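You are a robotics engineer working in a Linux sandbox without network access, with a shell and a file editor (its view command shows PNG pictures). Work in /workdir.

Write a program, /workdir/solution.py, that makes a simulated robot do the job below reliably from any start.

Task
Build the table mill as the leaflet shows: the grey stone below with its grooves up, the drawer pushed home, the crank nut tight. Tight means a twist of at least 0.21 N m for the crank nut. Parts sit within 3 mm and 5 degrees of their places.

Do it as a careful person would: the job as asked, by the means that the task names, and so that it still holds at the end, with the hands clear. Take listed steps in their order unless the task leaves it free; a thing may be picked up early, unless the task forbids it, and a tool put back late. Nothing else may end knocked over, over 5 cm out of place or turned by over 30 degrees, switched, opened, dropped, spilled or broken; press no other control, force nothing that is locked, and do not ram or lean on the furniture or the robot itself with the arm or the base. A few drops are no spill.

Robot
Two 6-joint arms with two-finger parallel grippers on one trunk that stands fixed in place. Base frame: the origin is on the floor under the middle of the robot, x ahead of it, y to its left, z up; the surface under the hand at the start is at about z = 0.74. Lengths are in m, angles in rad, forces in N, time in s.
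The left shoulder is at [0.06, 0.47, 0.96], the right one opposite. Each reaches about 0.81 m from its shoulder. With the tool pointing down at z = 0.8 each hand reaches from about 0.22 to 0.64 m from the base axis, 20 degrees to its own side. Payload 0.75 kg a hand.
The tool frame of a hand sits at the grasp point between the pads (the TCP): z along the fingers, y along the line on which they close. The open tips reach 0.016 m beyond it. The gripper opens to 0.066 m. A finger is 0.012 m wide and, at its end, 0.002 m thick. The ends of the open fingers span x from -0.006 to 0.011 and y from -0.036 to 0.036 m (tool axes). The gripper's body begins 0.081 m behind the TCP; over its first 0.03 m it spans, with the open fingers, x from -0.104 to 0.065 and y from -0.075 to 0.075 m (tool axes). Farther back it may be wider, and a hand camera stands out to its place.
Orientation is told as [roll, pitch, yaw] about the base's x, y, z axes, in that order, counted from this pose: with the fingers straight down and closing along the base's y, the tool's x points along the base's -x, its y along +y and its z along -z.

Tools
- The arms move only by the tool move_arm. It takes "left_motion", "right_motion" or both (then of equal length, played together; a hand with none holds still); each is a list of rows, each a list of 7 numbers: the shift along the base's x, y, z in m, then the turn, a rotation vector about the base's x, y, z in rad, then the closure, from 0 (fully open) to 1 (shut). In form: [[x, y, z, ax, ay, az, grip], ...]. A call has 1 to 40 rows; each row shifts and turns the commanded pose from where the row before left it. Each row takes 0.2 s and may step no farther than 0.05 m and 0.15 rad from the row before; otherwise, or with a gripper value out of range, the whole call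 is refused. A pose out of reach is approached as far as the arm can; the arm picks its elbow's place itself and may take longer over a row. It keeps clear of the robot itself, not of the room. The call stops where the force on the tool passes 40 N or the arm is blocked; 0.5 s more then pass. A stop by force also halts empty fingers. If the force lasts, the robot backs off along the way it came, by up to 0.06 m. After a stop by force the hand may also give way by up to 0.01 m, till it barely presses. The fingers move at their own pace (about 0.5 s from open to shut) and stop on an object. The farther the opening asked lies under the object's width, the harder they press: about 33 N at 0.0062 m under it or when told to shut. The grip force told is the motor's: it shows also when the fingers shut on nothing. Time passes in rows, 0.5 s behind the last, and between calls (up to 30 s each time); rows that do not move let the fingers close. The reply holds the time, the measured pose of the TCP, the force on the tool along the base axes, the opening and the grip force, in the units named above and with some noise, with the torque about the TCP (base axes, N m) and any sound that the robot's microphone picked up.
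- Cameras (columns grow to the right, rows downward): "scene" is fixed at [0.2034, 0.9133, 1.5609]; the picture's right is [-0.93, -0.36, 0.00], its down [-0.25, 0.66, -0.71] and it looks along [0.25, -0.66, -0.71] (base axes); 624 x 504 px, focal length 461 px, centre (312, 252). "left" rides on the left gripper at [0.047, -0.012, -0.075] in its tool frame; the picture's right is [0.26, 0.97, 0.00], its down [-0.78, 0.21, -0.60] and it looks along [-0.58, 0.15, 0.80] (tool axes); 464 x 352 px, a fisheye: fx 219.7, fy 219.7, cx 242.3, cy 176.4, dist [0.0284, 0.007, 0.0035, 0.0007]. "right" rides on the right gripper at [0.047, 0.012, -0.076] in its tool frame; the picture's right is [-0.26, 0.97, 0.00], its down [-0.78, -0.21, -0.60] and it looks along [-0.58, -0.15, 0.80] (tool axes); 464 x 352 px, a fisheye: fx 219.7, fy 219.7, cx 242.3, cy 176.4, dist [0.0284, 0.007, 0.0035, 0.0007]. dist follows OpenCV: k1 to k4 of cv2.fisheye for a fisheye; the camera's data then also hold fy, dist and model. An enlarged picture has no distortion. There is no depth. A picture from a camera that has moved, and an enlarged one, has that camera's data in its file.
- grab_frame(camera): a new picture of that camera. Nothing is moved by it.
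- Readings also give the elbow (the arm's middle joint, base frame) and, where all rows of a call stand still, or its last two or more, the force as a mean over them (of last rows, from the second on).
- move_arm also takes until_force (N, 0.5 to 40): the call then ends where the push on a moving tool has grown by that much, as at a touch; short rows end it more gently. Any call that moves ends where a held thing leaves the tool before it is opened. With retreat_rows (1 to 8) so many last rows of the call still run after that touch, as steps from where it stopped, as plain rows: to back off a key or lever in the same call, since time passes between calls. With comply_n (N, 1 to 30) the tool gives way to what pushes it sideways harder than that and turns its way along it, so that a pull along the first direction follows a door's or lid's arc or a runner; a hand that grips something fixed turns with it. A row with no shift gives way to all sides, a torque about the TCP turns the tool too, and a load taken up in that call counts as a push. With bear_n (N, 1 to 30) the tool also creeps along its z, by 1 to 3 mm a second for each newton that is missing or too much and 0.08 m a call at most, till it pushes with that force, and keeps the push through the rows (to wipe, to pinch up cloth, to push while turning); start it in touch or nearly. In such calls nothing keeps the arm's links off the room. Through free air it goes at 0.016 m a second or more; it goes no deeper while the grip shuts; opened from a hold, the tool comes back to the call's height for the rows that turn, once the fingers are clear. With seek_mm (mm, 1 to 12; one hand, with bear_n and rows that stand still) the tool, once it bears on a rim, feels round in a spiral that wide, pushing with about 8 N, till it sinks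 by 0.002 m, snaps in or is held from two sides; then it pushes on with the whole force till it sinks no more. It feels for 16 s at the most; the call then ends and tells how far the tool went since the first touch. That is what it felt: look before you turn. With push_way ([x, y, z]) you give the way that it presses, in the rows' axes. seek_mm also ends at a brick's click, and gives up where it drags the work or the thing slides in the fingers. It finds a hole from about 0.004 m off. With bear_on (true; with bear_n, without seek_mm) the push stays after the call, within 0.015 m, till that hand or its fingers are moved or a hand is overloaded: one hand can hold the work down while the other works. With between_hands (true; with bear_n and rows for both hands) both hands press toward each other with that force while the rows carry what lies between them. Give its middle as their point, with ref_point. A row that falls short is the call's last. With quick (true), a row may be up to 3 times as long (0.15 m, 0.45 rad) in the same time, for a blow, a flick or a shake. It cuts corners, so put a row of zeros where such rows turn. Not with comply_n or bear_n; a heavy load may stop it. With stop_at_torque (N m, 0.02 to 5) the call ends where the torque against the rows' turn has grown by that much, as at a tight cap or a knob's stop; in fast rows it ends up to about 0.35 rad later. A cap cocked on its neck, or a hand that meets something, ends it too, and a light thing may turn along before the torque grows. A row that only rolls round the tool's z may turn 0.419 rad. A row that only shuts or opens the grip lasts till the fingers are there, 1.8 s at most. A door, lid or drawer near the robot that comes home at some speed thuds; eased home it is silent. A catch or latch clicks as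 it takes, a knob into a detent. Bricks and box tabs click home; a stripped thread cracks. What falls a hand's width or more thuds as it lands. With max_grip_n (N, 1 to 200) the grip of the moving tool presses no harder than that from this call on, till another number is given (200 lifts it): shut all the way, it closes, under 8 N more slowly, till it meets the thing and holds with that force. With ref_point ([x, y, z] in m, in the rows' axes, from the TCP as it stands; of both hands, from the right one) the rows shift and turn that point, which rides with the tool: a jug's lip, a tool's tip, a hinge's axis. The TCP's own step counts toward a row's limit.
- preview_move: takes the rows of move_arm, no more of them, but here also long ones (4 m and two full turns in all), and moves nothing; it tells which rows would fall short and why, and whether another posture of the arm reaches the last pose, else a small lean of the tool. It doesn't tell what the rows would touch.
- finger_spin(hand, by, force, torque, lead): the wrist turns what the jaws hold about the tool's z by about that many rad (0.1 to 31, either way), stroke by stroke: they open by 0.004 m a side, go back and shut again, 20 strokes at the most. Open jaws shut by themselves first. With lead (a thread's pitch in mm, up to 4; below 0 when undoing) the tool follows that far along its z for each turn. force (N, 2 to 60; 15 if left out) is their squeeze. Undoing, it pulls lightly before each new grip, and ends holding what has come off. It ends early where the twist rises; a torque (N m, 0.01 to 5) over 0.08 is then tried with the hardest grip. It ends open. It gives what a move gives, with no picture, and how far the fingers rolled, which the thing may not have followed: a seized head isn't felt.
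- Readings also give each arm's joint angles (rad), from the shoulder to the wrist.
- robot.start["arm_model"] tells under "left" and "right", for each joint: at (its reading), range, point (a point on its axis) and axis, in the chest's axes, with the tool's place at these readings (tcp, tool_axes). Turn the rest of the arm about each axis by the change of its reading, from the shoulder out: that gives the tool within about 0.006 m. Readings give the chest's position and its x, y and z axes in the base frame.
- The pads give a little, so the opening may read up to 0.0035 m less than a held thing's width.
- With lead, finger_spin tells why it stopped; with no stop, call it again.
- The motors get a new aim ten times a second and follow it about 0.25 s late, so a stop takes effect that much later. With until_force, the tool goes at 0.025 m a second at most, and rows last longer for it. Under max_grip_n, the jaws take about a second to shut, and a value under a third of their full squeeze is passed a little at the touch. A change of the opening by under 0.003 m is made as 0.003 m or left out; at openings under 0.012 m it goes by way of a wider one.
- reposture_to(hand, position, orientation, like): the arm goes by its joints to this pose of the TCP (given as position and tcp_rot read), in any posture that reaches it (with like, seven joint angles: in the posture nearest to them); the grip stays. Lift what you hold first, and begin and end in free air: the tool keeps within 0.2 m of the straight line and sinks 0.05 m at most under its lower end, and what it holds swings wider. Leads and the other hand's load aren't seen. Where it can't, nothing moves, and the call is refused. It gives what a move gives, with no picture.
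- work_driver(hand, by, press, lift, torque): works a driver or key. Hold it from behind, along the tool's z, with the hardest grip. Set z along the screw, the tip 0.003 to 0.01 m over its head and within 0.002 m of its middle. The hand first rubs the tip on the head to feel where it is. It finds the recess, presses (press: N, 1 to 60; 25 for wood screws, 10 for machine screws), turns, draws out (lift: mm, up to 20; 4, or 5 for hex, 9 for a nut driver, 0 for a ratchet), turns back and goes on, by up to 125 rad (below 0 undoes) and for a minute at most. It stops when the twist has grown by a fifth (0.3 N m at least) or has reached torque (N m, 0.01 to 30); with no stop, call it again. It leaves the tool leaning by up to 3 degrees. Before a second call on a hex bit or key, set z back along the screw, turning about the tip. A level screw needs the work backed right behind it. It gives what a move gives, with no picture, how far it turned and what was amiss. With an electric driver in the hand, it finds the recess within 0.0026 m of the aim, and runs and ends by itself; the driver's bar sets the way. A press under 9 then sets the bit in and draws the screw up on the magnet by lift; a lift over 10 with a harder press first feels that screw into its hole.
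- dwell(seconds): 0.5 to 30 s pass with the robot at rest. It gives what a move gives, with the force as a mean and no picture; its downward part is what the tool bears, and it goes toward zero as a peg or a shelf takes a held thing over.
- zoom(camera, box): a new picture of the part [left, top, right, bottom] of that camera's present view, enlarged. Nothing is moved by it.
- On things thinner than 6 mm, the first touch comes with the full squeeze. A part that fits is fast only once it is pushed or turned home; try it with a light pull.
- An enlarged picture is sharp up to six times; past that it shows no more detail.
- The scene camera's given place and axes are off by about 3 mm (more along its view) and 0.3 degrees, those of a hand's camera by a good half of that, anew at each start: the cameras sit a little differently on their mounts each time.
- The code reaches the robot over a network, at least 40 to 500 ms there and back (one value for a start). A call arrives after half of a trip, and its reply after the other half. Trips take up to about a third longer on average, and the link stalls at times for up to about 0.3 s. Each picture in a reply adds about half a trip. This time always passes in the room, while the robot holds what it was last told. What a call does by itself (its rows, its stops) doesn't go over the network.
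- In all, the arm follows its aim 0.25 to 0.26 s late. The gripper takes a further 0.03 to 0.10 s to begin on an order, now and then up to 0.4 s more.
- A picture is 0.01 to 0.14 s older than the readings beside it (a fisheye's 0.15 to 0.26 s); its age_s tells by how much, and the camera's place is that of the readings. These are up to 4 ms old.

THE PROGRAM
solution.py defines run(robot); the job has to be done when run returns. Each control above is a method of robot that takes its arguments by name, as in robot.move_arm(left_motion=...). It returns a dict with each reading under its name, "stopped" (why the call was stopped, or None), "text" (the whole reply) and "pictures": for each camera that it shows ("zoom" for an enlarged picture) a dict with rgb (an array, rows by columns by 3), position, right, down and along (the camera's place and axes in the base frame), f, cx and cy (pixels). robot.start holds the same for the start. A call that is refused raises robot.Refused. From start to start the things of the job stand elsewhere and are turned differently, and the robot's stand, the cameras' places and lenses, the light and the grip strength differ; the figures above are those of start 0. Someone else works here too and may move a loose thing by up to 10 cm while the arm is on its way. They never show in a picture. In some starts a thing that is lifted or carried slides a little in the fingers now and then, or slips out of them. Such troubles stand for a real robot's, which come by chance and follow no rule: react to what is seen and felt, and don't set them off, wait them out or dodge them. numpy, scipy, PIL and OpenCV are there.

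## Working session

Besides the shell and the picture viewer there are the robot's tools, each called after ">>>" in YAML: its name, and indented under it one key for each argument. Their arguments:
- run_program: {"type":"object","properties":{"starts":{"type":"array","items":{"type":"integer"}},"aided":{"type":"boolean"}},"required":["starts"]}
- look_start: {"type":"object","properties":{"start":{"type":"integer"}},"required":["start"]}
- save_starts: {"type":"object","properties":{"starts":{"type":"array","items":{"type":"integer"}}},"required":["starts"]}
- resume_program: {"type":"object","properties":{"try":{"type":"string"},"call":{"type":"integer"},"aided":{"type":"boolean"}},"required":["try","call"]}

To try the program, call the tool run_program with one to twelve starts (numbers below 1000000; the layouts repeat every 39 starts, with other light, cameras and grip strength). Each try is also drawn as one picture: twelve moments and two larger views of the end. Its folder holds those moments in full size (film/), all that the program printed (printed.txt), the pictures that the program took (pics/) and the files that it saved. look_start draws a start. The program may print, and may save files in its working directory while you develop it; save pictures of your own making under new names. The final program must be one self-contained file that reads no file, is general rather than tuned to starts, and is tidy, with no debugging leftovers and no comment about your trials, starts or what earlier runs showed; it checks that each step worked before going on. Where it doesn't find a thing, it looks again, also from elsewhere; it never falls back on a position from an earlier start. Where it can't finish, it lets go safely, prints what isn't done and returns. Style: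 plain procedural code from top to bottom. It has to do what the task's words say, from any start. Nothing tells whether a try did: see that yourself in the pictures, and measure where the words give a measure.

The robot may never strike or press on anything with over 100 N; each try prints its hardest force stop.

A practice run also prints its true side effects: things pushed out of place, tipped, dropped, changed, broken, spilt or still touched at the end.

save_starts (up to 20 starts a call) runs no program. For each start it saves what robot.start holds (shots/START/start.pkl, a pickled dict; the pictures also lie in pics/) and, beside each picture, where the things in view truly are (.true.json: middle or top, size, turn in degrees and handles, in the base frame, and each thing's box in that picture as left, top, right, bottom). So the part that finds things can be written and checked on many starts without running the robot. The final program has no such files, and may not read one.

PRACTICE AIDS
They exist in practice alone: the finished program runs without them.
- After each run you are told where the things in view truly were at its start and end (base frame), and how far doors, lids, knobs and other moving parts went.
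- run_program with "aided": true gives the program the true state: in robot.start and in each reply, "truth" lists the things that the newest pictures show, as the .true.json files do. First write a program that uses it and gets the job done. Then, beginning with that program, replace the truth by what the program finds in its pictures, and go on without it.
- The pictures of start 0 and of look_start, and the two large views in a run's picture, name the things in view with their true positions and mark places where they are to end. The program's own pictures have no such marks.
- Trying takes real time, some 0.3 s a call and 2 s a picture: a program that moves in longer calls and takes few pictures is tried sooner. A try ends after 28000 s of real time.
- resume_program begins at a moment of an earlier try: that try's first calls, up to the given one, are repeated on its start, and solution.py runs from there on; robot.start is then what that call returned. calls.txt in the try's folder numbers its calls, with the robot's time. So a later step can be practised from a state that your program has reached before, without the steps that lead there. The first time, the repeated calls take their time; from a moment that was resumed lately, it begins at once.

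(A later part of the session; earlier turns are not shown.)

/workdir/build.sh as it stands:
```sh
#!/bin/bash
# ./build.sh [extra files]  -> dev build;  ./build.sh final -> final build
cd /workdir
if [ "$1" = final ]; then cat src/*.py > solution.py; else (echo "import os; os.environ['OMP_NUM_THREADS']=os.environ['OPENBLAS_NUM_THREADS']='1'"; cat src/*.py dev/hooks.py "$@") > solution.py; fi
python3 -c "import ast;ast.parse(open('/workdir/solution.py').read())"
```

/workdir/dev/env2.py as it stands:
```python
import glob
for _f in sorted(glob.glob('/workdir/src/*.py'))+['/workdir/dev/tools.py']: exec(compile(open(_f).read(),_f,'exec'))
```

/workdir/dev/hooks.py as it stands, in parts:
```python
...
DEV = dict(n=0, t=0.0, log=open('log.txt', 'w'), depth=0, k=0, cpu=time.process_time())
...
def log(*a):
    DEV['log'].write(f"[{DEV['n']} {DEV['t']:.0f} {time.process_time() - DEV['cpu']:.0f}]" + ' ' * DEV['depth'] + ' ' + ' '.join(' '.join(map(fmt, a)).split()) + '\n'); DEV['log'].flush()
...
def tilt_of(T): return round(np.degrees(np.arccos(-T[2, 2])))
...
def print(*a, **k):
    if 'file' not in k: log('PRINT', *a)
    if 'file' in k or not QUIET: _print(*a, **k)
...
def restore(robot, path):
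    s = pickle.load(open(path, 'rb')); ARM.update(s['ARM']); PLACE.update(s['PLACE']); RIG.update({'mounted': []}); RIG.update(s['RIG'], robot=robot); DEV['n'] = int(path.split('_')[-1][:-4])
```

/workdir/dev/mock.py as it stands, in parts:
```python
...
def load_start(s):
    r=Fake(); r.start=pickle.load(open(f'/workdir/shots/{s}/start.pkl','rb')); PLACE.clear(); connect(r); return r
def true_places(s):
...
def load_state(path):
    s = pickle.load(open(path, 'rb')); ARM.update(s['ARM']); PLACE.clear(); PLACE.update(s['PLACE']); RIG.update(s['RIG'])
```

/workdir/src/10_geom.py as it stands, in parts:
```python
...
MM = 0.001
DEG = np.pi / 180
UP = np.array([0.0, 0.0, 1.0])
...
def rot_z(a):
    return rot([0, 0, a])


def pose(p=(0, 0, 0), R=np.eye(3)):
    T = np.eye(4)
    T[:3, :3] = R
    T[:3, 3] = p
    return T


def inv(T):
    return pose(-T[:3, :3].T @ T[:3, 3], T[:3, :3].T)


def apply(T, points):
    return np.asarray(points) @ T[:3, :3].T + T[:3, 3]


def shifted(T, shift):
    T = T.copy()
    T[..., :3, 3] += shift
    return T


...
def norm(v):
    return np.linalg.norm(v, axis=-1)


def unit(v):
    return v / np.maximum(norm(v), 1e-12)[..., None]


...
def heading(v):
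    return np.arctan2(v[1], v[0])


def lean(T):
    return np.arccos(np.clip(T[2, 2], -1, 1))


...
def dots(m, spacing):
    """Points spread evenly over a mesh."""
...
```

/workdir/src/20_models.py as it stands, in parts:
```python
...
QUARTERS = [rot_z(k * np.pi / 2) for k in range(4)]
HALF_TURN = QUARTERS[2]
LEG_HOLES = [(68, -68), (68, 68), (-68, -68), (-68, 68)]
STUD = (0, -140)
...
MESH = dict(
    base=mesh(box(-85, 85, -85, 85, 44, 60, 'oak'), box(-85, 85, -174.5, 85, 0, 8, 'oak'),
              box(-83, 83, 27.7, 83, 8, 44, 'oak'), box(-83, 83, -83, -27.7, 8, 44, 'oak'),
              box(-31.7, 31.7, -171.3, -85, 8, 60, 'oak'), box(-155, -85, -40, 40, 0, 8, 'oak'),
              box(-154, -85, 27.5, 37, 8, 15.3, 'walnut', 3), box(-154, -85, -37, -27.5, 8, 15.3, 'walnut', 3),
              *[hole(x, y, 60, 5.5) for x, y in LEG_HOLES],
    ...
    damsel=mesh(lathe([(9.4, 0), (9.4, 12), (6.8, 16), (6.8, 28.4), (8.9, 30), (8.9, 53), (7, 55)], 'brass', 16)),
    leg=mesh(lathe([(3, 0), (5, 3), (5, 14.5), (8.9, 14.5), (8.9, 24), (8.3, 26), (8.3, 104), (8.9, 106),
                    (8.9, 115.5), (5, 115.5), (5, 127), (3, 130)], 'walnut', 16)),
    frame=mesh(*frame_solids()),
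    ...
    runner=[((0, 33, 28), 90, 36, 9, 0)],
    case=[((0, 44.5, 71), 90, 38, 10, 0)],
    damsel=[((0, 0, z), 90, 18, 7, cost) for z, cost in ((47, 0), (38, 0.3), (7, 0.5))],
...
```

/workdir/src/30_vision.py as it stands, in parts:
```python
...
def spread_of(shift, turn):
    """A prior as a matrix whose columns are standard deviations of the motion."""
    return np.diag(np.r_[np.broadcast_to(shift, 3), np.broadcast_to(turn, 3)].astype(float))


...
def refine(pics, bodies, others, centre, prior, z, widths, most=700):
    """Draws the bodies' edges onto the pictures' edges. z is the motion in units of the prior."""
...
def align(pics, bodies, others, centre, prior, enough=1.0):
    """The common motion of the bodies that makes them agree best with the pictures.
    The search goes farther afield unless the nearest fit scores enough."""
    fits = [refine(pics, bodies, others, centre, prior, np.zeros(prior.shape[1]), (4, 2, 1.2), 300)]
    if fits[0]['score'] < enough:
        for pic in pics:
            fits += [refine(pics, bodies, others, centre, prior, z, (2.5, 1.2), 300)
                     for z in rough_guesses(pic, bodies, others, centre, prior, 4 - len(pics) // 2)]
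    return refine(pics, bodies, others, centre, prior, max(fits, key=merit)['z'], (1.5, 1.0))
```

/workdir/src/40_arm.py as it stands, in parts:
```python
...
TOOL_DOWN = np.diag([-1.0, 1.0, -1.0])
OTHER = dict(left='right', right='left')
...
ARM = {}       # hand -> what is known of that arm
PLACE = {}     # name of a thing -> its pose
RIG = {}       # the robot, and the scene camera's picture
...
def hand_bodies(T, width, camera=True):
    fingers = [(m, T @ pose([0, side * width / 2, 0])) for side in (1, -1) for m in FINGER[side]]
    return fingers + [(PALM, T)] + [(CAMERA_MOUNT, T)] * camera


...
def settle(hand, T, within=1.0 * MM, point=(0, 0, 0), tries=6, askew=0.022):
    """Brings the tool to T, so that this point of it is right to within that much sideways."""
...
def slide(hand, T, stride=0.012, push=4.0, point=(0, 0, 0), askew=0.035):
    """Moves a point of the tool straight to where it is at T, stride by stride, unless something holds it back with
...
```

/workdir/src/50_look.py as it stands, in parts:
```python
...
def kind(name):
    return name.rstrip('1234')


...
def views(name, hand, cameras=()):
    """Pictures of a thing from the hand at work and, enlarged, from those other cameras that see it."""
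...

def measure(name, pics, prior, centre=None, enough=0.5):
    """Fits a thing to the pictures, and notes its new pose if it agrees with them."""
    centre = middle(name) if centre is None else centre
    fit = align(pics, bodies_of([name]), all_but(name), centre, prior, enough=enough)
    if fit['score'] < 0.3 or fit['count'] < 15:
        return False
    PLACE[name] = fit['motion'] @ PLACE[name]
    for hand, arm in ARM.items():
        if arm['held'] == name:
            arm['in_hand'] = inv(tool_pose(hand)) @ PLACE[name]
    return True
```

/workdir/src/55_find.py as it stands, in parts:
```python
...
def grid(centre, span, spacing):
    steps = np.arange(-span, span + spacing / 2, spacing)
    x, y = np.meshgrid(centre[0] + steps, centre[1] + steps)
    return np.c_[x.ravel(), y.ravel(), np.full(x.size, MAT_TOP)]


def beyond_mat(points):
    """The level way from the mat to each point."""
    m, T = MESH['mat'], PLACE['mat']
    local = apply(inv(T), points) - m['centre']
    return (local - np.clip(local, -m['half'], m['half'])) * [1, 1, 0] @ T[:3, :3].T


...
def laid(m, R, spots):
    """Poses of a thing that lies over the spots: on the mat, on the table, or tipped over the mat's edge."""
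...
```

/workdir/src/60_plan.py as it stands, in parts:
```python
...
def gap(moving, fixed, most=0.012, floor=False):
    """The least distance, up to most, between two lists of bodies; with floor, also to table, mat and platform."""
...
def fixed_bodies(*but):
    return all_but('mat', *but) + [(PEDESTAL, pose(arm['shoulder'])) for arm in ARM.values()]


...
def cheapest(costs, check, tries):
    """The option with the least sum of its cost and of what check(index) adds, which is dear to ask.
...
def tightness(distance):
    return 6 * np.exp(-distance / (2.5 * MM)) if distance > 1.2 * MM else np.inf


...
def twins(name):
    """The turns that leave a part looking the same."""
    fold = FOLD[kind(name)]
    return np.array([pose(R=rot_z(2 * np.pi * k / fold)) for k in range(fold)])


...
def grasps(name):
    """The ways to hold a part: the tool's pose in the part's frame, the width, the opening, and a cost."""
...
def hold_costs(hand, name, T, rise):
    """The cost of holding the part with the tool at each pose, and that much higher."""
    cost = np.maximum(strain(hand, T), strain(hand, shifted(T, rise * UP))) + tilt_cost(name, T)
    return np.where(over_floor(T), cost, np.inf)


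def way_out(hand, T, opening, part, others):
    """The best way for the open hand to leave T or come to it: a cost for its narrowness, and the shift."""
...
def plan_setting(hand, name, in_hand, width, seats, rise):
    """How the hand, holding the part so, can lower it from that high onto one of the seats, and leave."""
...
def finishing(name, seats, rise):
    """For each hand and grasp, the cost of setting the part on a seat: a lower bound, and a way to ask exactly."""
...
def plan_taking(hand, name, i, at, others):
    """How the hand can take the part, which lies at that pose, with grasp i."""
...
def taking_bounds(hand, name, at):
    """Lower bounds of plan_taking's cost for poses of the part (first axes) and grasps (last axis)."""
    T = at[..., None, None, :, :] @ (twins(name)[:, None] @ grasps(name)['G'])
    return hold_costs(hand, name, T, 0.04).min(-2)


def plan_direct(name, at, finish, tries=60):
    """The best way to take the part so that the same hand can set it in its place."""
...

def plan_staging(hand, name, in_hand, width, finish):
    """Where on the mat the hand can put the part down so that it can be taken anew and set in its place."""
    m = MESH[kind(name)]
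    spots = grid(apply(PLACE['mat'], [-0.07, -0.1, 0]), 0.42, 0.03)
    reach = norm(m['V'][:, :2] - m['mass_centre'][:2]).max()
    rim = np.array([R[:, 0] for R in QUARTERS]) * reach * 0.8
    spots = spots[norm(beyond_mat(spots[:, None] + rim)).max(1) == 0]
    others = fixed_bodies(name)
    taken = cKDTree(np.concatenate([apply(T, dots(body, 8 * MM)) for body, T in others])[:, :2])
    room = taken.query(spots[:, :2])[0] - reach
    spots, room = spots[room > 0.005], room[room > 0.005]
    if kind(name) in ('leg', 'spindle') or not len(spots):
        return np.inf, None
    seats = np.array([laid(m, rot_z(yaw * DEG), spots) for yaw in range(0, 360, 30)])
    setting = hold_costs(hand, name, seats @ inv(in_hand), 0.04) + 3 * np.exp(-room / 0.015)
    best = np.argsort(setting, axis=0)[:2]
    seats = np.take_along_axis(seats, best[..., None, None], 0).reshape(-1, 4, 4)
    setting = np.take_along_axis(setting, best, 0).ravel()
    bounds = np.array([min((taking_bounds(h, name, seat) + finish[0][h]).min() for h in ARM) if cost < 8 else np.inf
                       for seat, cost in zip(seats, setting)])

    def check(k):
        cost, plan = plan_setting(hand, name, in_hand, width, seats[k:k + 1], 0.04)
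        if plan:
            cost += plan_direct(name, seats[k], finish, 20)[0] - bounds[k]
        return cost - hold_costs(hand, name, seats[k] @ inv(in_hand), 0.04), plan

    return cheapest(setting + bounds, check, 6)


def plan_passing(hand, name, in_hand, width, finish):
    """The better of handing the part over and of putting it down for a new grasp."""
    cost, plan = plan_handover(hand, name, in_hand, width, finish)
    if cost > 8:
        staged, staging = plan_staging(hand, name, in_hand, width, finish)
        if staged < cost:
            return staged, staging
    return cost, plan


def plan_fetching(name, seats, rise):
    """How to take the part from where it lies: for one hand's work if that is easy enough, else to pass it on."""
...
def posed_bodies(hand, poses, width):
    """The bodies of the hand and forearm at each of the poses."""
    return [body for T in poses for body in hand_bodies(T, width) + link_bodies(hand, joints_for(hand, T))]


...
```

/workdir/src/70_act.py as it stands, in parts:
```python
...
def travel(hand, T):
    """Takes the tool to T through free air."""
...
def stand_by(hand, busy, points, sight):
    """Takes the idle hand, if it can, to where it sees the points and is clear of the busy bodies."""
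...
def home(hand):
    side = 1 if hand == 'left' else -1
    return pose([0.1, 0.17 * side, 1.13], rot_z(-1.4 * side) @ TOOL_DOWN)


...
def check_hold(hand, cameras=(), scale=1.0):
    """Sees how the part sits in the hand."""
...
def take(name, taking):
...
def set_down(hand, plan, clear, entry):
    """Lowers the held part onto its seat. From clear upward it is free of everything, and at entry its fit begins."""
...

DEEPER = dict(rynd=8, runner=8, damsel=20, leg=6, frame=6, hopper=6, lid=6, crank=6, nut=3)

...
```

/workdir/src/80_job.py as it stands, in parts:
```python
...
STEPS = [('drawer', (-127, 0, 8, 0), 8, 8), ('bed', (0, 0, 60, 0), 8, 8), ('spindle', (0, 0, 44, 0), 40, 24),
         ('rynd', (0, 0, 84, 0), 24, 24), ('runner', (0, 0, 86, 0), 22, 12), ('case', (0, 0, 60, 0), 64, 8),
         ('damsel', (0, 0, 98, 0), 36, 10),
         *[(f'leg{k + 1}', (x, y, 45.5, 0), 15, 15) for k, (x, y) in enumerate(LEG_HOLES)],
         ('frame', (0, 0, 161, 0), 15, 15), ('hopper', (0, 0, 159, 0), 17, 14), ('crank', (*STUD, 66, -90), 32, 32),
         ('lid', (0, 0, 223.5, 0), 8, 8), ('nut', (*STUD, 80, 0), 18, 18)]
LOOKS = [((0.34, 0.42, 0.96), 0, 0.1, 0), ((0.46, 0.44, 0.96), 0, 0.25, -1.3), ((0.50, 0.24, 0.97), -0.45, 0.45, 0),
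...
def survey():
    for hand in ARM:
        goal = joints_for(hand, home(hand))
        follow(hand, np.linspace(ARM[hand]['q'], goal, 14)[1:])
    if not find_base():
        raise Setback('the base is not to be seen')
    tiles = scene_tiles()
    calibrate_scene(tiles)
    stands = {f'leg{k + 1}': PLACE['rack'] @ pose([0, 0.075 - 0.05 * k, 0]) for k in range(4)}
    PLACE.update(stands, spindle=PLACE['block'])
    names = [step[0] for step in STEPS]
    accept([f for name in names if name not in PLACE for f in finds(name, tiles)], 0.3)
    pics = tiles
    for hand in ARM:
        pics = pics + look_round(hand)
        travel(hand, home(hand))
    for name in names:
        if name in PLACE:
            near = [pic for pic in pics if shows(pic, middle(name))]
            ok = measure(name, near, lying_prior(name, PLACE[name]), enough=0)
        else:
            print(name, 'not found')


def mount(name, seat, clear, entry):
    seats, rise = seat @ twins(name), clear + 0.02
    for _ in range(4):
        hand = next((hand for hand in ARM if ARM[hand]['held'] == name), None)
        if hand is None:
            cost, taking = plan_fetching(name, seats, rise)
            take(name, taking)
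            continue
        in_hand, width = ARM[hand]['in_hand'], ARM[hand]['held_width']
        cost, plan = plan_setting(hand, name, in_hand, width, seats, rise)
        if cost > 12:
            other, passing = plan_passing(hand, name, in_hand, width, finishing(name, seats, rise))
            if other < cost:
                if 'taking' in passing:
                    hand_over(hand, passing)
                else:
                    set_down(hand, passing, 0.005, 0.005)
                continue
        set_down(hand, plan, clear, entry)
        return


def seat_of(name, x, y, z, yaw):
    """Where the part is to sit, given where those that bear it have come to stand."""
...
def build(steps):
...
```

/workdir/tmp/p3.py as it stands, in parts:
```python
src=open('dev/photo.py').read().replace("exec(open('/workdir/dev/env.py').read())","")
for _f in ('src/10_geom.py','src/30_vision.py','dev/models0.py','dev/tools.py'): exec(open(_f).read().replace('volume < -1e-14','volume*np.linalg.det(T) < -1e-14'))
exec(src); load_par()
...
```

```bash
cd /workdir && export OMP_NUM_THREADS=1 OPENBLAS_NUM_THREADS=1 && grep -E "^\[(39[0-7]|44[3-9]) " runs/023_start0/log.txt | cut -c1-150; cat > tmp/d3.py <<'EOF'
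exec(open('dev/mock.py').read())
for n in (397,449):
    load_state(f'runs/023_start0/dbg/state_{n}.pkl')
    seats=seat_of('case',0,0,60,0)@twins('case'); ih=ARM['left']['in_hand']
    T=seats@inv(ih)
    print(hold_costs('left','case',T,.084).round(1), [round(np.degrees(lean(X@pose(R=TOOL_DOWN)))) for X in T][:1])
    for k in range(8):
        print(k, [round(gap(hand_bodies(T[k],w),fixed_bodies('case'))*1e3,1) for w in (.0364,.0474)], way_out('left',T[k],.0474,(MESH['case'],seats[k]),fixed_bodies('case'))[0], [round(1e3*gap(hand_bodies(shifted(T[k],.015*j*UP),.0474),[(MESH['case'],seats[k])]),1) for j in range(4)])
EOF
python3 tmp/d3.py
```

```text
[390 555 33]   slide (3) left left -0.3 [0.4 -0.2 0.4 -11.8 31.6 7.5] [2.2 0.3 0.8]
[390 555 33]   settle (0) left [0.4 -0.2 0.4 -11.8 31.6 7.5]
[391 556 33]   set_opening (1) left 0.0 -> 36.4
[395 562 33]   slide (4) left left 0.6 [-0.9 -0.7 0.6 0.3 -23.8 -14.3] [8.5 1.7 -4]
[396 562 33]   calibrate left True score 0.92/29 [0 -0.5 -0.1 -0.6 -0.2 0.7] r [0 -0.6 -0.1 -0.7 -0.4 0.9]
[397 562 33]   measure case True score 0.63 l:0.38/193 s:0.72/300 moved [1.3 1.5 4.8 -0.4 -25.1 2.7]
[397 562 34]  > set_down left 0.005 0.005
[443 613 36]   set_opening (1) left 0.0 -> 36.4
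[447 619 36]   slide (4) left left 0.3 [-0.9 0.5 0.3 -3 -26.2 -11.5] [-0.1 0.1 -6.6]
[448 619 36]   calibrate left True score 0.88/77 [-0.2 -0.5 0.2 -1.1 -1.4 0.5] r [0.3 -0.6 0.6 -1.2 -3 0.7]
[449 619 36]   measure case True score 0.73 l:0.80/173 s:0.70/300 moved [-1.4 0.1 -0.3 -0.5 1.4 -3.8]
[449 619 36]  > set_down left 0.064 0.008
[0.6 0.3 0.5 inf inf inf inf inf] [1]
0 [np.float64(0.5), np.float64(0.5)] inf [np.float64(3.7), np.float64(4.5), 12.0, 12.0]
1 [np.float64(0.6), np.float64(0.6)] inf [np.float64(3.7), np.float64(4.5), 12.0, 12.0]
2 [np.float64(0.6), np.float64(0.5)] inf [np.float64(3.7), np.float64(4.5), 12.0, 12.0]
3 [np.float64(0.6), np.float64(0.5)] inf [np.float64(3.7), np.float64(4.5), 12.0, 12.0]
4 [np.float64(0.5), np.float64(0.5)] inf [np.float64(3.7), np.float64(4.5), 12.0, 12.0]
5 [np.float64(0.5), np.float64(0.5)] inf [np.float64(3.7), np.float64(4.5), 12.0, 12.0]
6 [np.float64(0.4), np.float64(0.4)] inf [np.float64(3.7), np.float64(4.5), 12.0, 12.0]
7 [np.float64(0.4), np.float64(0.4)] inf [np.float64(3.7), np.float64(4.5), 12.0, 12.0]
[0.7 0.3 0.5 inf inf inf inf inf] [1]
0 [np.float64(5.1), np.float64(5.2)] 0.8490589927272056 [np.float64(4.8), np.float64(5.1), 12.0, 12.0]
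1 [np.float64(5.2), np.float64(5.2)] 0.7988080565379296 [np.float64(4.8), np.float64(5.1), 12.0, 12.0]
2 [np.float64(5.3), np.float64(5.3)] 0.8190283313657849 [np.float64(4.8), np.float64(5.1), 12.0, 12.0]
3 [np.float64(5.2), np.float64(5.2)] inf [np.float64(4.8), np.float64(5.1), 12.0, 12.0]
4 [np.float64(5.2), np.float64(5.1)] inf [np.float64(4.8), np.float64(5.1), 12.0, 12.0]
5 [np.float64(5.0), np.float64(5.0)] inf [np.float64(4.8), np.float64(5.1), 12.0, 12.0]
6 [np.float64(5.0), np.float64(5.0)] inf [np.float64(4.8), np.float64(5.1), 12.0, 12.0]
7 [np.float64(5.0), np.float64(5.1)] 1.850076872029087 [np.float64(4.8), np.float64(5.1), 12.0, 12.0]
```

```bash
cd /workdir && cat > dev/sub.py <<'EOF'
def sub(p,a,b,n=1):
    p='/workdir/'+p; s=open(p).read(); assert a in s,(p,a); open(p,'w').write(s.replace(a,b,n))
def cut(p,a,b,new):
    p='/workdir/'+p; s=open(p).read(); i=s.index(a); j=len(s) if b is None else s.index(b,i); open(p,'w').write(s[:i]+new+s[j:])
EOF
python3 - <<'EOF'
exec(open('dev/sub.py').read())
sub('src/30_vision.py',"""    fits = [refine(pics, bodies, others, centre, prior, np.zeros(prior.shape[1]), (4, 2, 1.2), 300)]
    if fits[0]['score'] < enough:""","""    fits = [refine(pics, bodies, others, centre, prior, np.zeros(prior.shape[1]), widths, 300)
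            for widths in ((4, 2, 1.2), (1.5, 1.2))]
    if max(fit['score'] for fit in fits) < enough:""")
sub('src/50_look.py',"centre=None, enough=0.5)","centre=None, enough=0.66)")
sub('src/20_models.py',"case=[((0, 44.5, 71), 90, 38, 10, 0)]","case=[((0, 44.5, 71), 90, 38, 8.5, 0)]")
sub('src/70_act.py',"DEEPER = dict(rynd=8, runner=8, damsel=20, leg=6, frame=6, hopper=6, lid=6, crank=6, nut=3)","DEEPER = dict(leg=4, frame=4, hopper=4, lid=4, crank=4, nut=3)")
EOF
cat > dev/e4.py <<'EOF'
def main(robot):
    restore(robot, '/workdir/runs/023_start0/dbg/state_547.pkl')
    DEV['until'] = 1900
    build(STEPS[7:-1])
EOF
./build.sh dev/e4.py; tail -1 runs/023_start0/calls.txt
```

```text
547 744.3 s zoom
```

>>> resume_program:
  try: "023_start0"
  call: 547

```text
start 0: the program ran to its end; ended at 991 s after 178 calls; force stops 0; side effects: none; picture: runs/024_start0/film.png
truly, at the start (base frame, m): flour drawer middle [0.305, -0.043, 0.768], turned 116.0 degrees; bed stone middle [0.597, 0.356, 0.764], turned -52.0 degrees; mill spindle middle [0.35, 0.52, 0.784], turned -90.0 degrees; iron rynd middle [0.296, 0.436, 0.759], turned 98.0 degrees; runner stone middle [0.424, 0.34, 0.767], turned 158.0 degrees; stone case middle [0.54, 0.53, 0.789], turned -103.0 degrees; brass damsel middle [0.393, 0.47, 0.779], turned 149.0 degrees; turned leg middle [0.35, -0.165, 0.817], turned -90.0 degrees; turned leg middle [0.35, -0.215, 0.817], turned -90.0 degrees; turned leg middle [0.35, -0.265, 0.817], turned -90.0 degrees; turned leg middle [0.35, -0.315, 0.817], turned -90.0 degrees; hopper frame middle [0.521, -0.32, 0.758], turned 8.0 degrees; mill hopper middle [0.627, -0.109, 0.788], turned -151.0 degrees; hopper lid middle [0.455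, -0.075, 0.767], turned -90.0 degrees; crank handle middle [0.292, 0.558, 0.775], turned 65.0 degrees; crank nut middle [0.36, 0.025, 0.761], turned -90.0 degrees
truly, at the end (base frame, m): flour drawer middle [0.467, 0.156, 0.776], turned -90.0 degrees; runner stone middle [0.528, 0.154, 0.853], turned -129.0 degrees; stone case middle [0.526, 0.154, 0.849], turned -90.0 degrees; brass damsel middle [0.528, 0.154, 0.877], turned 25.0 degrees; turned leg middle [0.594, 0.086, 0.862], turned -46.0 degrees; turned leg middle [0.594, 0.223, 0.862], turned -106.0 degrees; turned leg middle [0.458, 0.087, 0.862], turned 16.0 degrees; turned leg middle [0.35, -0.315, 0.817], turned -90.0 degrees; hopper frame middle [0.521, -0.32, 0.758], turned 7.0 degrees; mill hopper middle [0.627, -0.109, 0.788], turned -151.0 degrees; hopper lid middle [0.455, -0.075, 0.767], turned -90.0 degrees; crank handle middle [0.292, 0.558, 0.775], turned 65.0 degrees; crank nut middle [0.36, 0.025, 0.761], turned -90.0 degrees; mill frame middle [0.49, 0.11, 0.801], turned -90.0 degrees; mill parts board middle [0.455, 0.11, 0.758], turned -90.0 degrees
py", line 1732, in mount
    take(name, taking)
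    ~~~~^^^^^^^^^^^^^^
  File "solution.py", line 1807, in g
    try: r = f(*a, **k)
             ~^^^^^^^^^
  File "solution.py", line 1567, in take
    hand = taking['hand']
           ~~~~~~^^^^^^^^
TypeError: 'NoneType' object is not subscriptable
```

```bash
cd /workdir && grep -E "PRINT|check_base|REPLY|Setback|> |plan_" runs/024_start0/log.txt | cut -c1-170 | head -50; awk '/hand_over/,/set_down/' runs/024_start0/log.txt | cut -c1-150 | head -30
```

```text
[547 0 0] > mount leg1 0.015 0.015
[547 0 1]  plan_fetching (0) leg1 2.4 left tilt 38 camz -0.61 w 16.3 at [-1.1 2 102.1]
[547 0 1]  > take leg1
[559 767 2]   set_opening (1) left 0.0 -> 16.2
[565 772 2]  > set_down left 0.015 0.015
[587 804 5]   PRINT leg1 on seat [0.4 -0.1 -0.6 -6.1 0.7 -28.2]
[590 808 5]   set_opening (1) left 27.2 -> 27.0
[598 816 5]   PRINT leg1 let go True [0.5 -0.1 -0.5 1 -0.3 -42]
[599 816 5] check_base 0.71/700 [0 0 -0.3]
[599 816 5] > mount leg2 0.015 0.015
[599 816 5]  plan_fetching (0) leg2 5.3 left tilt 53 camz -0.79 w 15.9 at [-2 3.5 101.2]
[599 816 5]  > take leg2
[610 834 6]   set_opening (1) left 0.0 -> 16.2
[616 840 7]  > set_down left 0.015 0.015
[641 876 9]   PRINT leg2 on seat [0.3 0 -0.2 -3.7 20.9 -21]
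[644 881 9]   set_opening (1) left 27.2 -> 27.4
[652 888 9]   PRINT leg2 let go True [0.8 0.5 -0.4 -2.5 -4.8 -10.9]
[653 888 10] check_base 0.71/700 [0.1 0 -0.8]
[653 888 10] > mount leg3 0.015 0.015
[653 888 10]  plan_fetching (0) leg3 2.1 right tilt 38 camz -0.61 w 16.3 at [-1.6 1.6 72.1]
[653 888 10]  > take leg3
[665 908 11]   set_opening (1) right 0.0 -> 15.8
[671 914 12]  > set_down right 0.015 0.015
[692 950 22]   PRINT leg3 on seat [0.6 2.9 14.6 26.2 -19.2 -32.6]
[713 974 26]   PRINT leg3 on seat [-0.4 0.1 -0.3 -3.9 -1 -33.3]
[716 982 26]   set_opening (1) right 26.8 -> 26.6
[724 989 26]   PRINT leg3 let go True [0.4 -0.1 -0.5 1.2 1.4 -43.1]
[725 989 26] check_base 0.71/700 [0 0 0.2]
[725 989 26] > mount leg4 0.015 0.015
[725 989 32]  plan_fetching (0) leg4 inf None
[725 989 32]  > take leg4
```

View /workdir/runs/024_start0/film.png

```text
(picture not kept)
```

```bash
cd /workdir && awk '/^\[671 /,/^\[713 /' runs/024_start0/log.txt | cut -c1-150 | head -60
```

```text
[671 914 12]   measure leg3 True score 0.61 r:0.61/217 s:0.61/82 moved [0 0.6 -0.5 -9.5 -8.1 -0.4]
[671 914 12]  > set_down right 0.015 0.015
[672 924 13]   travel (1) right [-4.4 6.1 19.9 -7.7 -31 7.6]
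[673 931 14]   travel (1) left [2.5 2.2 -4.4 22 -7.1 27.5]
[674 931 14]   calibrate right True score 0.63/597 [-0.1 0.1 -0.1 0.6 0.2 -1.4] r [-0.1 0.1 -0.1 0.5 0.2 -1.4]
[675 931 14]   calibrate left True score 0.72/700 [-1.5 0.5 -2 1.2 0.4 0.2] r [-1.3 0.4 -1.7 1.3 0.3 0.2]
[676 931 16]   measure leg3 True score 0.61 r:0.59/217 l:0.57/129 s:0.68/150 moved [0.2 0.3 0.1 -7.8 5.6 -16.2]
[678 936 17]   settle (2) right [0 -0.5 1.1 -1.8 2.5 -0.5]
[679 938 17]   slide (1) right left -0.8 [0.6 0.7 0.8 -4.2 3.9 2.5] [8 13.3 -0.9]
[680 938 17]   calibrate right True score 0.63/613 [0 -0.3 0.2 -0.2 -0.5 -0.1] r [-0.1 -0.3 0.1 0.2 -0.3 -1]
[681 938 17]   calibrate left True score 0.72/700 [-0.2 0.1 -0.4 -0.1 -0.4 -0.2] r [-1.2 0.4 -1.8 1 -0.1 0]
[682 938 19]   measure leg3 True score 0.60 r:0.61/217 l:0.58/128 s:0.60/176 moved [-0.1 -0.2 -0.1 -1.7 0 -6.7]
[682 938 19]   settle (0) right [1 0.7 -2.3 -2.9 4.5 8.5]
[684 944 19]   slide (2) right left -0.2 [1.3 0.7 0.4 -12.1 9.4 8.5] [5.5 8.4 -0.1]
[686 946 19]   settle (2) right [0.8 -0.1 -1.6 -13.2 11.6 7.6]
[689 950 19]   slide (3) right left 18.6 [-1.2 -2.7 -18.7 -25.7 19.7 11.6] [8.6 11.7 3.6]
[690 950 19]   calibrate right True score 0.63/591 [-0.1 -0.1 -0.3 -0.1 0.6 -0.7] r [-0.1 -0.2 -0.2 0.1 0.4 -1.2]
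[691 950 19]   calibrate left True score 0.74/700 [-0.1 0 -0.2 -0.2 -0.5 -0.4] r [-1.1 0.4 -1.7 0.7 -0.6 -0.4]
[692 950 22]   measure leg3 True score 0.60 r:0.56/219 l:0.58/129 s:0.61/212 moved [0 0 0 -0.8 0 -22.4]
[692 950 22]   PRINT leg3 on seat [0.6 2.9 14.6 26.2 -19.2 -32.6]
[694 956 22]   relax (2) right [-0.3 -0.9 -1.4]
[696 958 22]   slide (2) right left 0.1 [0.1 0.5 0.5 12.2 -9.2 4.5] [-6.1 -7 -2.6]
[697 958 22]   calibrate right True score 0.63/614 [-0.1 0 0.1 0.3 0 -0.4] r [-0.2 -0.1 0 0.3 0.2 -1]
[698 958 22]   calibrate left True score 0.73/700 [-0.2 0 -0.4 0.5 -0.1 -0.2] r [-1.2 0.3 -1.8 1.1 -0.6 -0.5]
[699 958 23]   measure leg3 True score 0.59 r:0.61/221 l:0.55/127 s:0.60/162 moved [0.3 0.2 0.1 1.9 -1.7 -4.7]
[699 958 23]   settle (0) right [0 -0.1 -4.9 9.9 -7.4 8.8]
[703 965 23]   slide (4) right left -0.1 [-0.4 0.5 0.1 5 2.3 14.7] [7.5 8.7 -0.1]
[703 965 23]   settle (0) right [-0.4 0.5 -0.9 5 2.3 14.7]
[710 974 23]   slide (7) right left 3.6 [-1.4 -1.9 -3.6 -24.4 16.7 20.8] [8.5 11.9 3.3]
[711 974 23]   calibrate right True score 0.60/595 [0.3 -0.2 0 -0.4 0.4 -1] r [0.2 -0.2 0 -0.2 0.5 -1.3]
[712 974 23]   calibrate left True score 0.74/700 [-0.3 0.2 -0.3 -0.1 -0.1 0.5] r [-1.2 0.4 -1.8 0.9 -0.6 0.1]
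[713 974 25]   measure leg3 True score 0.62 r:0.58/207 l:0.65/116 s:0.66/195 moved [-0.2 -0.1 0.1 -28 16.1 -11.7]
```

```bash
cd /workdir && export OMP_NUM_THREADS=1 OPENBLAS_NUM_THREADS=1 && python3 - <<'EOF'
exec(open('dev/sub.py').read())
cut('src/60_plan.py','def plan_staging(','def plan_passing(','''def leg_stands():
    """The holes in which a leg can stand: those of the rack, then those of the base."""
    return np.array([PLACE['rack'] @ pose([0, 0.075 - 0.05 * k, 0]) for k in range(4)]
                    + [PLACE['base'] @ pose(np.array([x, y, 45]) * MM) for x, y in LEG_HOLES])


def free_places(name):
    """Where the part can be put down upright (turns, places), and a cost for the want of room there."""
    m, others = MESH[kind(name)], fixed_bodies(name)
    if kind(name) in ('leg', 'spindle'):
        holes = leg_stands() if kind(name) == 'leg' else [PLACE['block']]
        holes = [T for T in holes if all(norm(T[:3, 3] - X[:3, 3]) > 0.01 for body, X in others if body is m)]
        return np.array(holes).reshape(-1, 4, 4) @ twins(name)[:, None], 0
    spots = grid(apply(PLACE['mat'], [-0.07, -0.1, 0]), 0.42, 0.03)
    reach = norm(m['V'][:, :2] - m['mass_centre'][:2]).max()
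    rim = np.array([R[:, 0] for R in QUARTERS]) * reach * 0.8
    spots = spots[norm(beyond_mat(spots[:, None] + rim)).max(1) == 0]
    taken = cKDTree(np.concatenate([apply(T, dots(body, 8 * MM)) for body, T in others])[:, :2])
    room = taken.query(spots[:, :2])[0] - reach
    spots, room = spots[room > 0.005], room[room > 0.005]
    return np.array([laid(m, rot_z(yaw * DEG), spots) for yaw in range(0, 360, 30)]), 3 * np.exp(-room / 0.015)


def plan_staging(hand, name, in_hand, width, finish):
    """Where the hand can put the part down so that it can be taken anew and set in its place."""
    seats, crowding = free_places(name)
    if not seats.size:
        return np.inf, None
    setting = hold_costs(hand, name, seats @ inv(in_hand), 0.04) + crowding
    best = np.argsort(setting, axis=0)[:2]
    seats = np.take_along_axis(seats, best[..., None, None], 0).reshape(-1, 4, 4)
    setting = np.take_along_axis(setting, best, 0).ravel()
    bounds = np.array([min((taking_bounds(h, name, seat) + finish[0][h]).min() for h in ARM) if cost < 8 else np.inf
                       for seat, cost in zip(seats, setting)])

    def check(k):
        cost, plan = plan_setting(hand, name, in_hand, width, seats[k:k + 1], 0.04)
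        if plan:
            cost += plan_direct(name, seats[k], finish, 20)[0] - bounds[k]
        return cost - hold_costs(hand, name, seats[k] @ inv(in_hand), 0.04), plan

    return cheapest(setting + bounds, check, 6)


''')
sub('src/20_models.py','''(5, 14.5), (8.9, 14.5)''','(5, 15), (8.9, 15)')
sub('src/20_models.py','''(8.9, 115.5), (5, 115.5)''','(8.9, 115), (5, 115)')
sub('src/20_models.py','LEG_HOLES = [(68, -68), (68, 68), (-68, -68), (-68, 68)]','LEG_HOLES = [(68, -68), (68, 68), (-68, 68), (-68, -68)]')
sub('src/80_job.py',"(x, y, 45.5, 0)","(x, y, 45, 0)")
sub('src/80_job.py',"(0, 0, 161, 0)","(0, 0, 160, 0)")
sub('src/80_job.py',"(0, 0, 159, 0)","(0, 0, 158, 0)")
sub('src/80_job.py',"(0, 0, 223.5, 0)","(0, 0, 222.5, 0)")
sub('src/80_job.py',"set_down(hand, passing, 0.005, 0.005)","set_down(hand, passing, *[dict(leg=15, spindle=25).get(kind(name), 5) * MM] * 2)")
sub('src/80_job.py',"""    stands = {f'leg{k + 1}': PLACE['rack'] @ pose([0, 0.075 - 0.05 * k, 0]) for k in range(4)}
    PLACE.update(stands, spindle=PLACE['block'])""","""    PLACE.update({f'leg{k + 1}': T for k, T in enumerate(leg_stands()[:4])}, spindle=PLACE['block'])""")
EOF
cat > tmp/t2.py <<'EOF'
exec(open('dev/mock.py').read())
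def tl(T): return round(np.degrees(np.arccos(-T[2,2])))
only=[a for a in sys.argv[1:] if not a.isdigit()]
for s in [int(a) for a in sys.argv[1:] if a.isdigit()]:
    load_start(s); PLACE.update(true_places(s)); out=[]
    for name,(x,y,z,yaw),rise,_ in STEPS:
        if name not in PLACE: continue
        seat=PLACE['base']@pose(np.array([x,y,z])*MM,rot_z(yaw*DEG)); seats=seat@twins(name); t=time.time(); rise=rise*MM+.02
        if not only or kind(name) in only:
            cost,tk=plan_fetching(name,seats,rise); txt=f'{name}:{cost:.1f}'
            if tk:
                h=tk['hand']; txt+=f" {h[0]}{tl(PLACE[name]@tk['G'])}"
                c,p=plan_setting(h,name,inv(tk['G']),tk['width'],seats,rise)
                if c>12:
                    c,p=plan_passing(h,name,inv(tk['G']),tk['width'],finishing(name,seats,rise))
                    if p and 'taking' in p: txt+=f" >H{tl(seat@p['taking']['G'])}"
                    elif p: txt+=f" >S{(p['seat'][:2,3]*1e3).round().astype(int)}"
            out.append(txt+(f' ({time.time()-t:.0f}s)' if time.time()-t>4 else ''))
        PLACE[name]=seat if name!='drawer' else seat@pose([.069,0,0])
    print(s,' | '.join(out),flush=True)
EOF
(python3 tmp/t2.py 0 4 11 > tmp/o1 & python3 tmp/t2.py 14 23 26 > tmp/o2; wait; cat tmp/o1 tmp/o2)
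```

```text
0 drawer:1.0 l0 | bed:3.2 l23 | spindle:1.0 l15 | rynd:2.8 l15 | runner:1.4 l0 | case:1.0 l0 | damsel:0.7 l15 | leg1:2.8 l45 | leg2:5.7 l52 | leg3:4.1 r15 >S[ 350 -165] | leg4:2.1 r38 | frame:3.5 r15 >H30 | hopper:5.0 r30 >H38 | crank:4.4 l45 | lid:2.3 l38 | nut:3.4 r30
4 drawer:0.7 l0 | bed:3.4 l23 | spindle:1.2 l23 | rynd:3.1 l15 | runner:1.8 l15 | case:1.7 l15 | damsel:0.9 l23 | leg1:4.1 r52 | leg2:7.2 r15 >S[ 350 -215] (5s) | leg3:6.5 r60 | leg4:1.4 r30 | frame:6.7 r0 >H30 | hopper:4.6 r15 >H52 | crank:18.7 l8 >S[344 300] (5s) | lid:5.0 l45 | nut:2.3 r23
11 drawer:5.3 r8 >S[ 390 -218] | bed:9.4 l30 | spindle:2.9 l45 | rynd:5.3 l45 | runner:7.7 l38 | case:7.3 l38 | damsel:2.7 l45 | leg1:3.0 r45 | leg2:5.0 r15 >S[507 -63] (10s) | leg3:2.6 r45 | leg4:0.8 r23 | frame:5.0 r8 >H38 | hopper:4.3 r52 | crank:6.3 r38 | lid:3.0 r52 | nut:1.7 r23
14 drawer:4.0 r15 >S[330 -68] | bed:3.2 l0 | spindle:1.0 l15 | rynd:2.5 l8 | runner:1.4 l0 | case:1.0 l0 | damsel:inf | leg1:2.8 l45 | leg2:5.7 l52 | leg3:4.1 r15 >S[ 350 -165] | leg4:2.1 r38 | frame:3.6 r8 >H30 | hopper:4.4 r23 >H38 | crank:7.5 l45 | lid:2.3 l38 | nut:3.4 r30
23 drawer:0.7 l8 | bed:3.2 l23 | spindle:1.0 l15 | rynd:2.7 l8 | runner:1.4 l0 | case:1.0 l0 | damsel:0.7 l15 | leg1:2.8 l45 | leg2:5.7 l52 | leg3:4.1 r15 >S[ 350 -165] | leg4:2.1 r38 | frame:6.8 r0 >H30 | hopper:8.9 r51 >H23 | crank:13.0 l8 >S[476 410] (7s) | lid:2.3 l38 | nut:3.4 r30
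26 drawer:2.7 l30 | bed:4.0 l23 | spindle:1.7 l30 | rynd:3.8 l30 | runner:3.3 l23 | case:2.9 l23 | damsel:1.5 l38 | leg1:11.4 r68 (9s) | leg2:11.6 r15 >S[ 400 -215] (9s) | leg3:11.4 r15 >S[ 400 -215] | leg4:1.8 r38 | frame:3.5 r8 >H38 | hopper:4.4 r30 >H52 | crank:10.6 l8 >H52 (5s) | lid:6.2 r8 >S[ 415 -115] | nut:4.1 r30
```

```bash
cd /workdir && cat > dev/e4.py <<'EOF'
def main(robot):
    restore(robot, '/workdir/runs/024_start0/dbg/state_725.pkl')
    PLACE['leg3'], PLACE['leg4'] = PLACE['leg4'], PLACE['leg3']
    RIG['mounted'][-1] = 'leg4'
    DEV['until'] = 2100
    build(STEPS[9:10] + STEPS[11:-1])
EOF
./build.sh dev/e4.py; tail -1 runs/024_start0/calls.txt
```

```text
725 990.6 s zoom
```

>>> resume_program:
  try: "024_start0"
  call: 725

```text
start 0: the program ran to its end; ended at 1538 s after 373 calls; force stops 0; side effects: none; picture: runs/025_start0/film.png
truly, at the start (base frame, m): flour drawer middle [0.305, -0.043, 0.768], turned 116.0 degrees; bed stone middle [0.597, 0.356, 0.764], turned -52.0 degrees; mill spindle middle [0.35, 0.52, 0.784], turned -90.0 degrees; iron rynd middle [0.296, 0.436, 0.759], turned 98.0 degrees; runner stone middle [0.424, 0.34, 0.767], turned 158.0 degrees; stone case middle [0.54, 0.53, 0.789], turned -103.0 degrees; brass damsel middle [0.393, 0.47, 0.779], turned 149.0 degrees; turned leg middle [0.35, -0.165, 0.817], turned -90.0 degrees; turned leg middle [0.35, -0.215, 0.817], turned -90.0 degrees; turned leg middle [0.35, -0.265, 0.817], turned -90.0 degrees; turned leg middle [0.35, -0.315, 0.817], turned -90.0 degrees; hopper frame middle [0.521, -0.32, 0.758], turned 8.0 degrees; mill hopper middle [0.627, -0.109, 0.788], turned -151.0 degrees; hopper lid middle [0.455, -0.075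, 0.767], turned -90.0 degrees; crank handle middle [0.292, 0.558, 0.775], turned 65.0 degrees; crank nut middle [0.36, 0.025, 0.761], turned -90.0 degrees
truly, at the end (base frame, m): flour drawer middle [0.468, 0.156, 0.776], turned -90.0 degrees; runner stone middle [0.529, 0.154, 0.853], turned -129.0 degrees; stone case middle [0.526, 0.154, 0.849], turned -90.0 degrees; brass damsel middle [0.528, 0.154, 0.877], turned 25.0 degrees; turned leg middle [0.594, 0.087, 0.862], turned -45.0 degrees; turned leg middle [0.594, 0.223, 0.862], turned -106.0 degrees; turned leg middle [0.458, 0.087, 0.862], turned 16.0 degrees; turned leg middle [0.458, 0.223, 0.862], turned -17.0 degrees; hopper frame middle [0.526, 0.154, 0.918], turned 90.0 degrees; mill hopper middle [0.527, 0.154, 0.946], turned 1.0 degrees; hopper lid middle [0.528, 0.153, 0.99], turned -89.0 degrees; crank handle middle [0.526, 0.006, 0.841], turned -90.0 degrees; crank nut middle [0.36, 0.025, 0.761], turned -90.0 degrees; mill frame middle [0.49, 0.11, 0.801], turned -90.0 degrees; mill parts board middle [0.455, 0.11, 0.758], turned -90.0 degrees; mill leaflet middle [0.833, 0.396, 0.873], turned -90.0 degrees
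```

View /workdir/runs/025_start0/film.png

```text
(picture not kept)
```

```bash
cd /workdir && grep -E "PRINT|check_base|REPLY|Setback|> |plan_" runs/025_start0/log.txt | cut -c1-150 | head -70; awk '/hand_over/,/set_down/' runs/025_start0/log.txt | grep -v calibrate| cut -c1-150 | head -24
```

```text
[725 0 0] > mount leg3 0.015 0.015
[725 0 2]  plan_fetching (0) leg3 4.0 right tilt 15 camz -0.26 w 16.3 at [-0.3 0.5 102.4]
[725 0 2]  > take leg3
[735 1009 3]   set_opening (1) right 0.0 -> 16.2
[740 1015 4]  > set_down right 0.015 0.015
[765 1046 11]   PRINT leg3 on seat [-0.6 -0.4 1.1 -28.1 -28.2 7.2]
[768 1053 11]   set_opening (1) right 27.2 -> 27.0
[775 1059 11]   PRINT leg3 let go True [0.3 1 0.8 2.5 0.7 -28.9]
[775 1059 11]  plan_fetching (0) leg3 2.5 left tilt 37 camz -0.61 w 16.3 at [-1.6 1.7 102.1]
[775 1059 11]  > take leg3
[788 1081 12]   set_opening (1) left 0.0 -> 15.8
[795 1088 12]  > set_down left 0.015 0.015
[817 1120 15]   PRINT leg3 on seat [0.2 0.5 0.4 6.7 18.3 -5.5]
[820 1125 15]   set_opening (1) left 26.8 -> 27.0
[827 1131 15]   PRINT leg3 let go True [0.4 0.1 0.3 2 0.3 -12.8]
[828 1131 16] check_base 0.70/700 [0.1 0 0]
[828 1131 16] > mount frame 0.015 0.015
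[828 1131 18]  plan_fetching (0) frame 3.5 right tilt 15 camz 0.26 w 22.0 at [-57.3 68 17]
[828 1131 18]  > take frame
[841 1156 18]   set_opening (1) right 0.0 -> 20.9
[847 1162 19]  > hand_over right
[863 1195 22]   set_opening (1) left 0.0 -> 20.9
[866 1199 22]   set_opening (1) right 32.9 -> 33.1
[876 1209 23]  > set_down left 0.015 0.015
[896 1234 27]   PRINT frame on seat [1 0.3 0.8 -3.2 3.4 -11.2]
[899 1241 27]   set_opening (1) left 31.9 -> 32.0
[906 1247 28]   PRINT frame let go True [0.6 0.3 0.5 0.1 -0.7 -9.9]
[907 1247 28] check_base 0.69/700 [0 0 0]
[907 1247 28] > mount hopper 0.017 0.014
[907 1247 29]  plan_fetching (0) hopper 5.0 right tilt 30 camz -0.5 w 4.0 at [-2.8 -46 74.9]
[907 1247 29]  > take hopper
[918 1265 30]   set_opening (1) right 0.0 -> 2.9
[926 1275 31]  > hand_over right
[940 1302 33]   set_opening (1) left 0.0 -> 3.2
[943 1306 33]   set_opening (1) right 14.9 -> 15.1
[949 1312 34]  > set_down left 0.017 0.014
[974 1344 37]   PRINT hopper on seat [0.4 -0.1 0.6 0.4 -0.2 -14.1]
[977 1351 37]   set_opening (1) left 14.2 -> 14.0
[984 1356 39]   PRINT hopper let go True [-1 -1 0.9 0.6 2.4 -11.3]
[985 1356 39] check_base 0.66/700 [-0.1 -0.1 0.3]
[985 1356 39] > mount crank 0.032 0.032
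[985 1356 40]  plan_fetching (0) crank 4.2 left tilt 45 camz 0.7 w 15.0 at [51.1 -7.2 33.9]
[985 1356 40]  > take crank
[996 1381 43]   set_opening (1) left 0.0 -> 15.1
[1002 1387 44]  > set_down left 0.032 0.032
[1004 1399 46]   REPLY None ['left hand out of reach, approached as far as the arm can: row 14 (row 14: joint 5 at its end (1 is at the shoulder); sho
[1004 1399 46]   ! Setback the left arm stopped: out of reach
[1004 1399 46]  ! Setback the left arm stopped: out of reach
[1004 1399 46] PRINT the left arm stopped: out of reach
[1004 1399 46] > mount crank 0.032 0.032
[1004 1399 46]  > set_down left 0.032 0.032
[1035 1454 54]   PRINT crank on seat [0.5 -0.1 0.8 9.6 25.2 -1]
[1038 1459 54]   set_opening (1) left 26.1 -> 25.9
[1046 1466 56]   PRINT crank let go True [0.4 -0.1 0.6 -3.8 -2.7 3.1]
[1047 1466 57] check_base 0.67/700 [0 0.1 0.8]
[1047 1466 57] > mount lid 0.008 0.008
[1047 1466 57]  plan_fetching (0) lid 2.3 left tilt 30 camz -0.5 w 17.7 at [2.4 1.5 31.9]
[1047 1466 57]  > take lid
[1058 1490 58]   set_opening (1) left 0.0 -> 16.6
[1065 1497 59]  > set_down left 0.008 0.008
[1086 1524 61]   PRINT lid on seat [0.2 0 1.9 8.3 5.1 13.8]
[1089 1529 61]   set_opening (1) left 27.6 -> 27.7
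[1097 1536 61]   PRINT lid let go True [1.8 -0.2 1.5 -0.7 1.8 10.4]
[1098 1536 62] check_base 0.64/700 [0.1 -0.1 -0.2]
[847 1162 19]  > hand_over right
[848 1169 19]   travel (1) left [-1.1 4 -5.1 12.5 -17.7 -9]
[849 1177 20]   travel (1) right [5.2 -6.2 7.9 21 -9.6 -10.2]
[850 1178 20]   settle (1) right [1.9 -2 -0.8 31.3 -18.4 -13.7]
[852 1178 20]   measure frame True score 0.65 r:0.76/300 s:0.59/300 moved [0 0 0.4 -3 -5.6 -0.6]
[853 1183 21]   travel (1) left [3.2 -1.5 7.8 -25.9 -5.1 19.3]
[855 1183 22]   measure frame True score 0.64 l:0.73/300 s:0.54/300 moved [-0.2 -0.2 0.3 0.7 -1.3 1]
[856 1187 22]   settle (1) left [1 0.1 2.3 2.2 -2.1 -1.1]
[858 1190 22]   slide (2) left left -0.5 [-0.4 -0.1 0.4 30.3 11 4.5] [-0.5 0 2.9]
[859 1190 22]   measure frame True score 0.71 l:0.73/300 moved [0.3 -0.3 -0.7 -3.7 1.1 -2.5]
[859 1190 22]   settle (0) left [0.1 -1 -1.1 28.4 11.7 1]
[862 1194 22]   slide (3) left left -1.1 [-0.1 -0.6 1.3 23.5 9 1.5] [-2.3 -0.4 2.4]
[862 1194 22]   settle (0) left [-0.1 -0.6 1.3 23.5 9 1.5]
[863 1195 22]   set_opening (1) left 0.0 -> 20.9
[865 1198 22]   relax (2) right [2.2 4.6 3.1]
[866 1199 22]   set_opening (1) right 32.9 -> 33.1
[869 1203 22]   slide (3) right left 0.8 [0 -0.3 0.8 13.8 -9.2 -5.3] [-5.2 -6.5 -3.9]
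[874 1209 23]   slide (5) right left -1.7 [-0.5 -0.2 -1.7 25.1 -13.9 -10.8] [-2 -4.1 -3.9]
[876 1209 23]   measure frame True score 0.69 l:0.70/300 r:0.72/300 moved [-0.6 0.9 1 5.3 2.8 3.5]
[876 1209 23]  > set_down left 0.015 0.015
[926 1275 31]  > hand_over right
[927 1282 31]   travel (1) right [-7.8 -4.3 -17.3 5 -7.1 -8.2]
[928 1284 31]   settle (1) right [1.6 1.6 -1 4.2 -7.1 -6.1]
[929 1284 32]   measure hopper True score 0.62 r:0.64/300 moved [-0.1 0 0 -0.3 1.8 2.5]
```

```bash
cd /workdir
cat > dev/e4.py <<'EOF'
def show(tag, hand):
    cams = [OTHER[hand], 'scene']
    ok = measure('nut', views('nut', hand, cams), spread_of([1 * MM, 1 * MM, 2 * MM], [0.03, 0.03, 0.15]))
    X = inv(PLACE['base']) @ PLACE['nut']
    log('NUT', tag, ok, X[:3, 3] * 1e3, 'yaw', round(np.degrees(heading(X[:3, 0])), 1), 'lean', round(np.degrees(lean(X)), 1), 'w', round(ARM[hand]['width'] * 1e3, 1), ARM[hand]['wrench'] * [1, 1, 1, 100, 100, 100])
def main(robot):
    restore(robot, '/workdir/runs/025_start0/dbg/state_1098.pkl')
    name = 'nut'
    seat = seat_of(name, 0, -140, 80, 0)
    seats = seat @ np.array([pose(R=rot_z(a * DEG)) for a in range(0, 360, 10)])
    travel('left', home('left'))
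    g = grasps(name); hand = 'right'
    costs = hold_costs(hand, name, seats[:, None] @ g['G'], 0.04)
    stroke = np.max([np.roll(costs, k, 0) for k in range(8)], 0) + g['cost'] + taking_bounds(hand, name, PLACE[name])
    def check(k, i):
        room = min(gap(hand_bodies(seats[k - j] @ g['G'][i], 0.04), fixed_bodies(name), floor=True) for j in range(8))
        c, taking = plan_taking(hand, name, i, PLACE[name], fixed_bodies(name))
        return tightness(room) + c, (k, i, taking, room)
    c, (k, i, taking, room) = cheapest(stroke, check, 60)
    log('plan', c, k, tilt_of(g['G'][i]), 'camz', g['G'][i][2, 0], room)
    take(name, taking)
    arm = ARM[hand]
    tool_at = lambda h: shifted(seats[k], h * UP) @ inv(arm['in_hand'])
    foot = lambda: arm['in_hand'][:3, 3]
    busy = posed_bodies(hand, [seats[k - j] @ g['G'][i] for j in (0, 4, 7)] + [tool_at(0.05)], 0.04)
    travel(hand, tool_at(0.048))
    stand_by('left', busy, apply(shifted(seat, 0.01 * UP), dots(MESH['nut'], 0.012)), unit(seat[:3, 3] - apply(tool_at(0), arm['mount'][:3, 3])))
    check_hold(hand, ['left', 'scene'])
    settle(hand, tool_at(0.04), 2.5 * MM, foot(), 4, 0.014)
    slide(hand, tool_at(0.03), 0.01, point=foot())
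    check_hold(hand, ['left', 'scene'], 0.5)
    settle(hand, tool_at(0.027), 2 * MM, foot(), 3, 0.025)
    slide(hand, tool_at(0.021), 0.004, point=foot(), askew=0.05)
    settle(hand, tool_at(0.020), 0.8 * MM, foot(), 4, 0.05)
    show('above', hand)
    slide(hand, tool_at(0.0), 0.003, 2.5, point=foot(), askew=0.08)
    show('down', hand)
EOF
./build.sh dev/e4.py; tail -1 runs/025_start0/calls.txt
```

```text
1098 1538.2 s zoom
```

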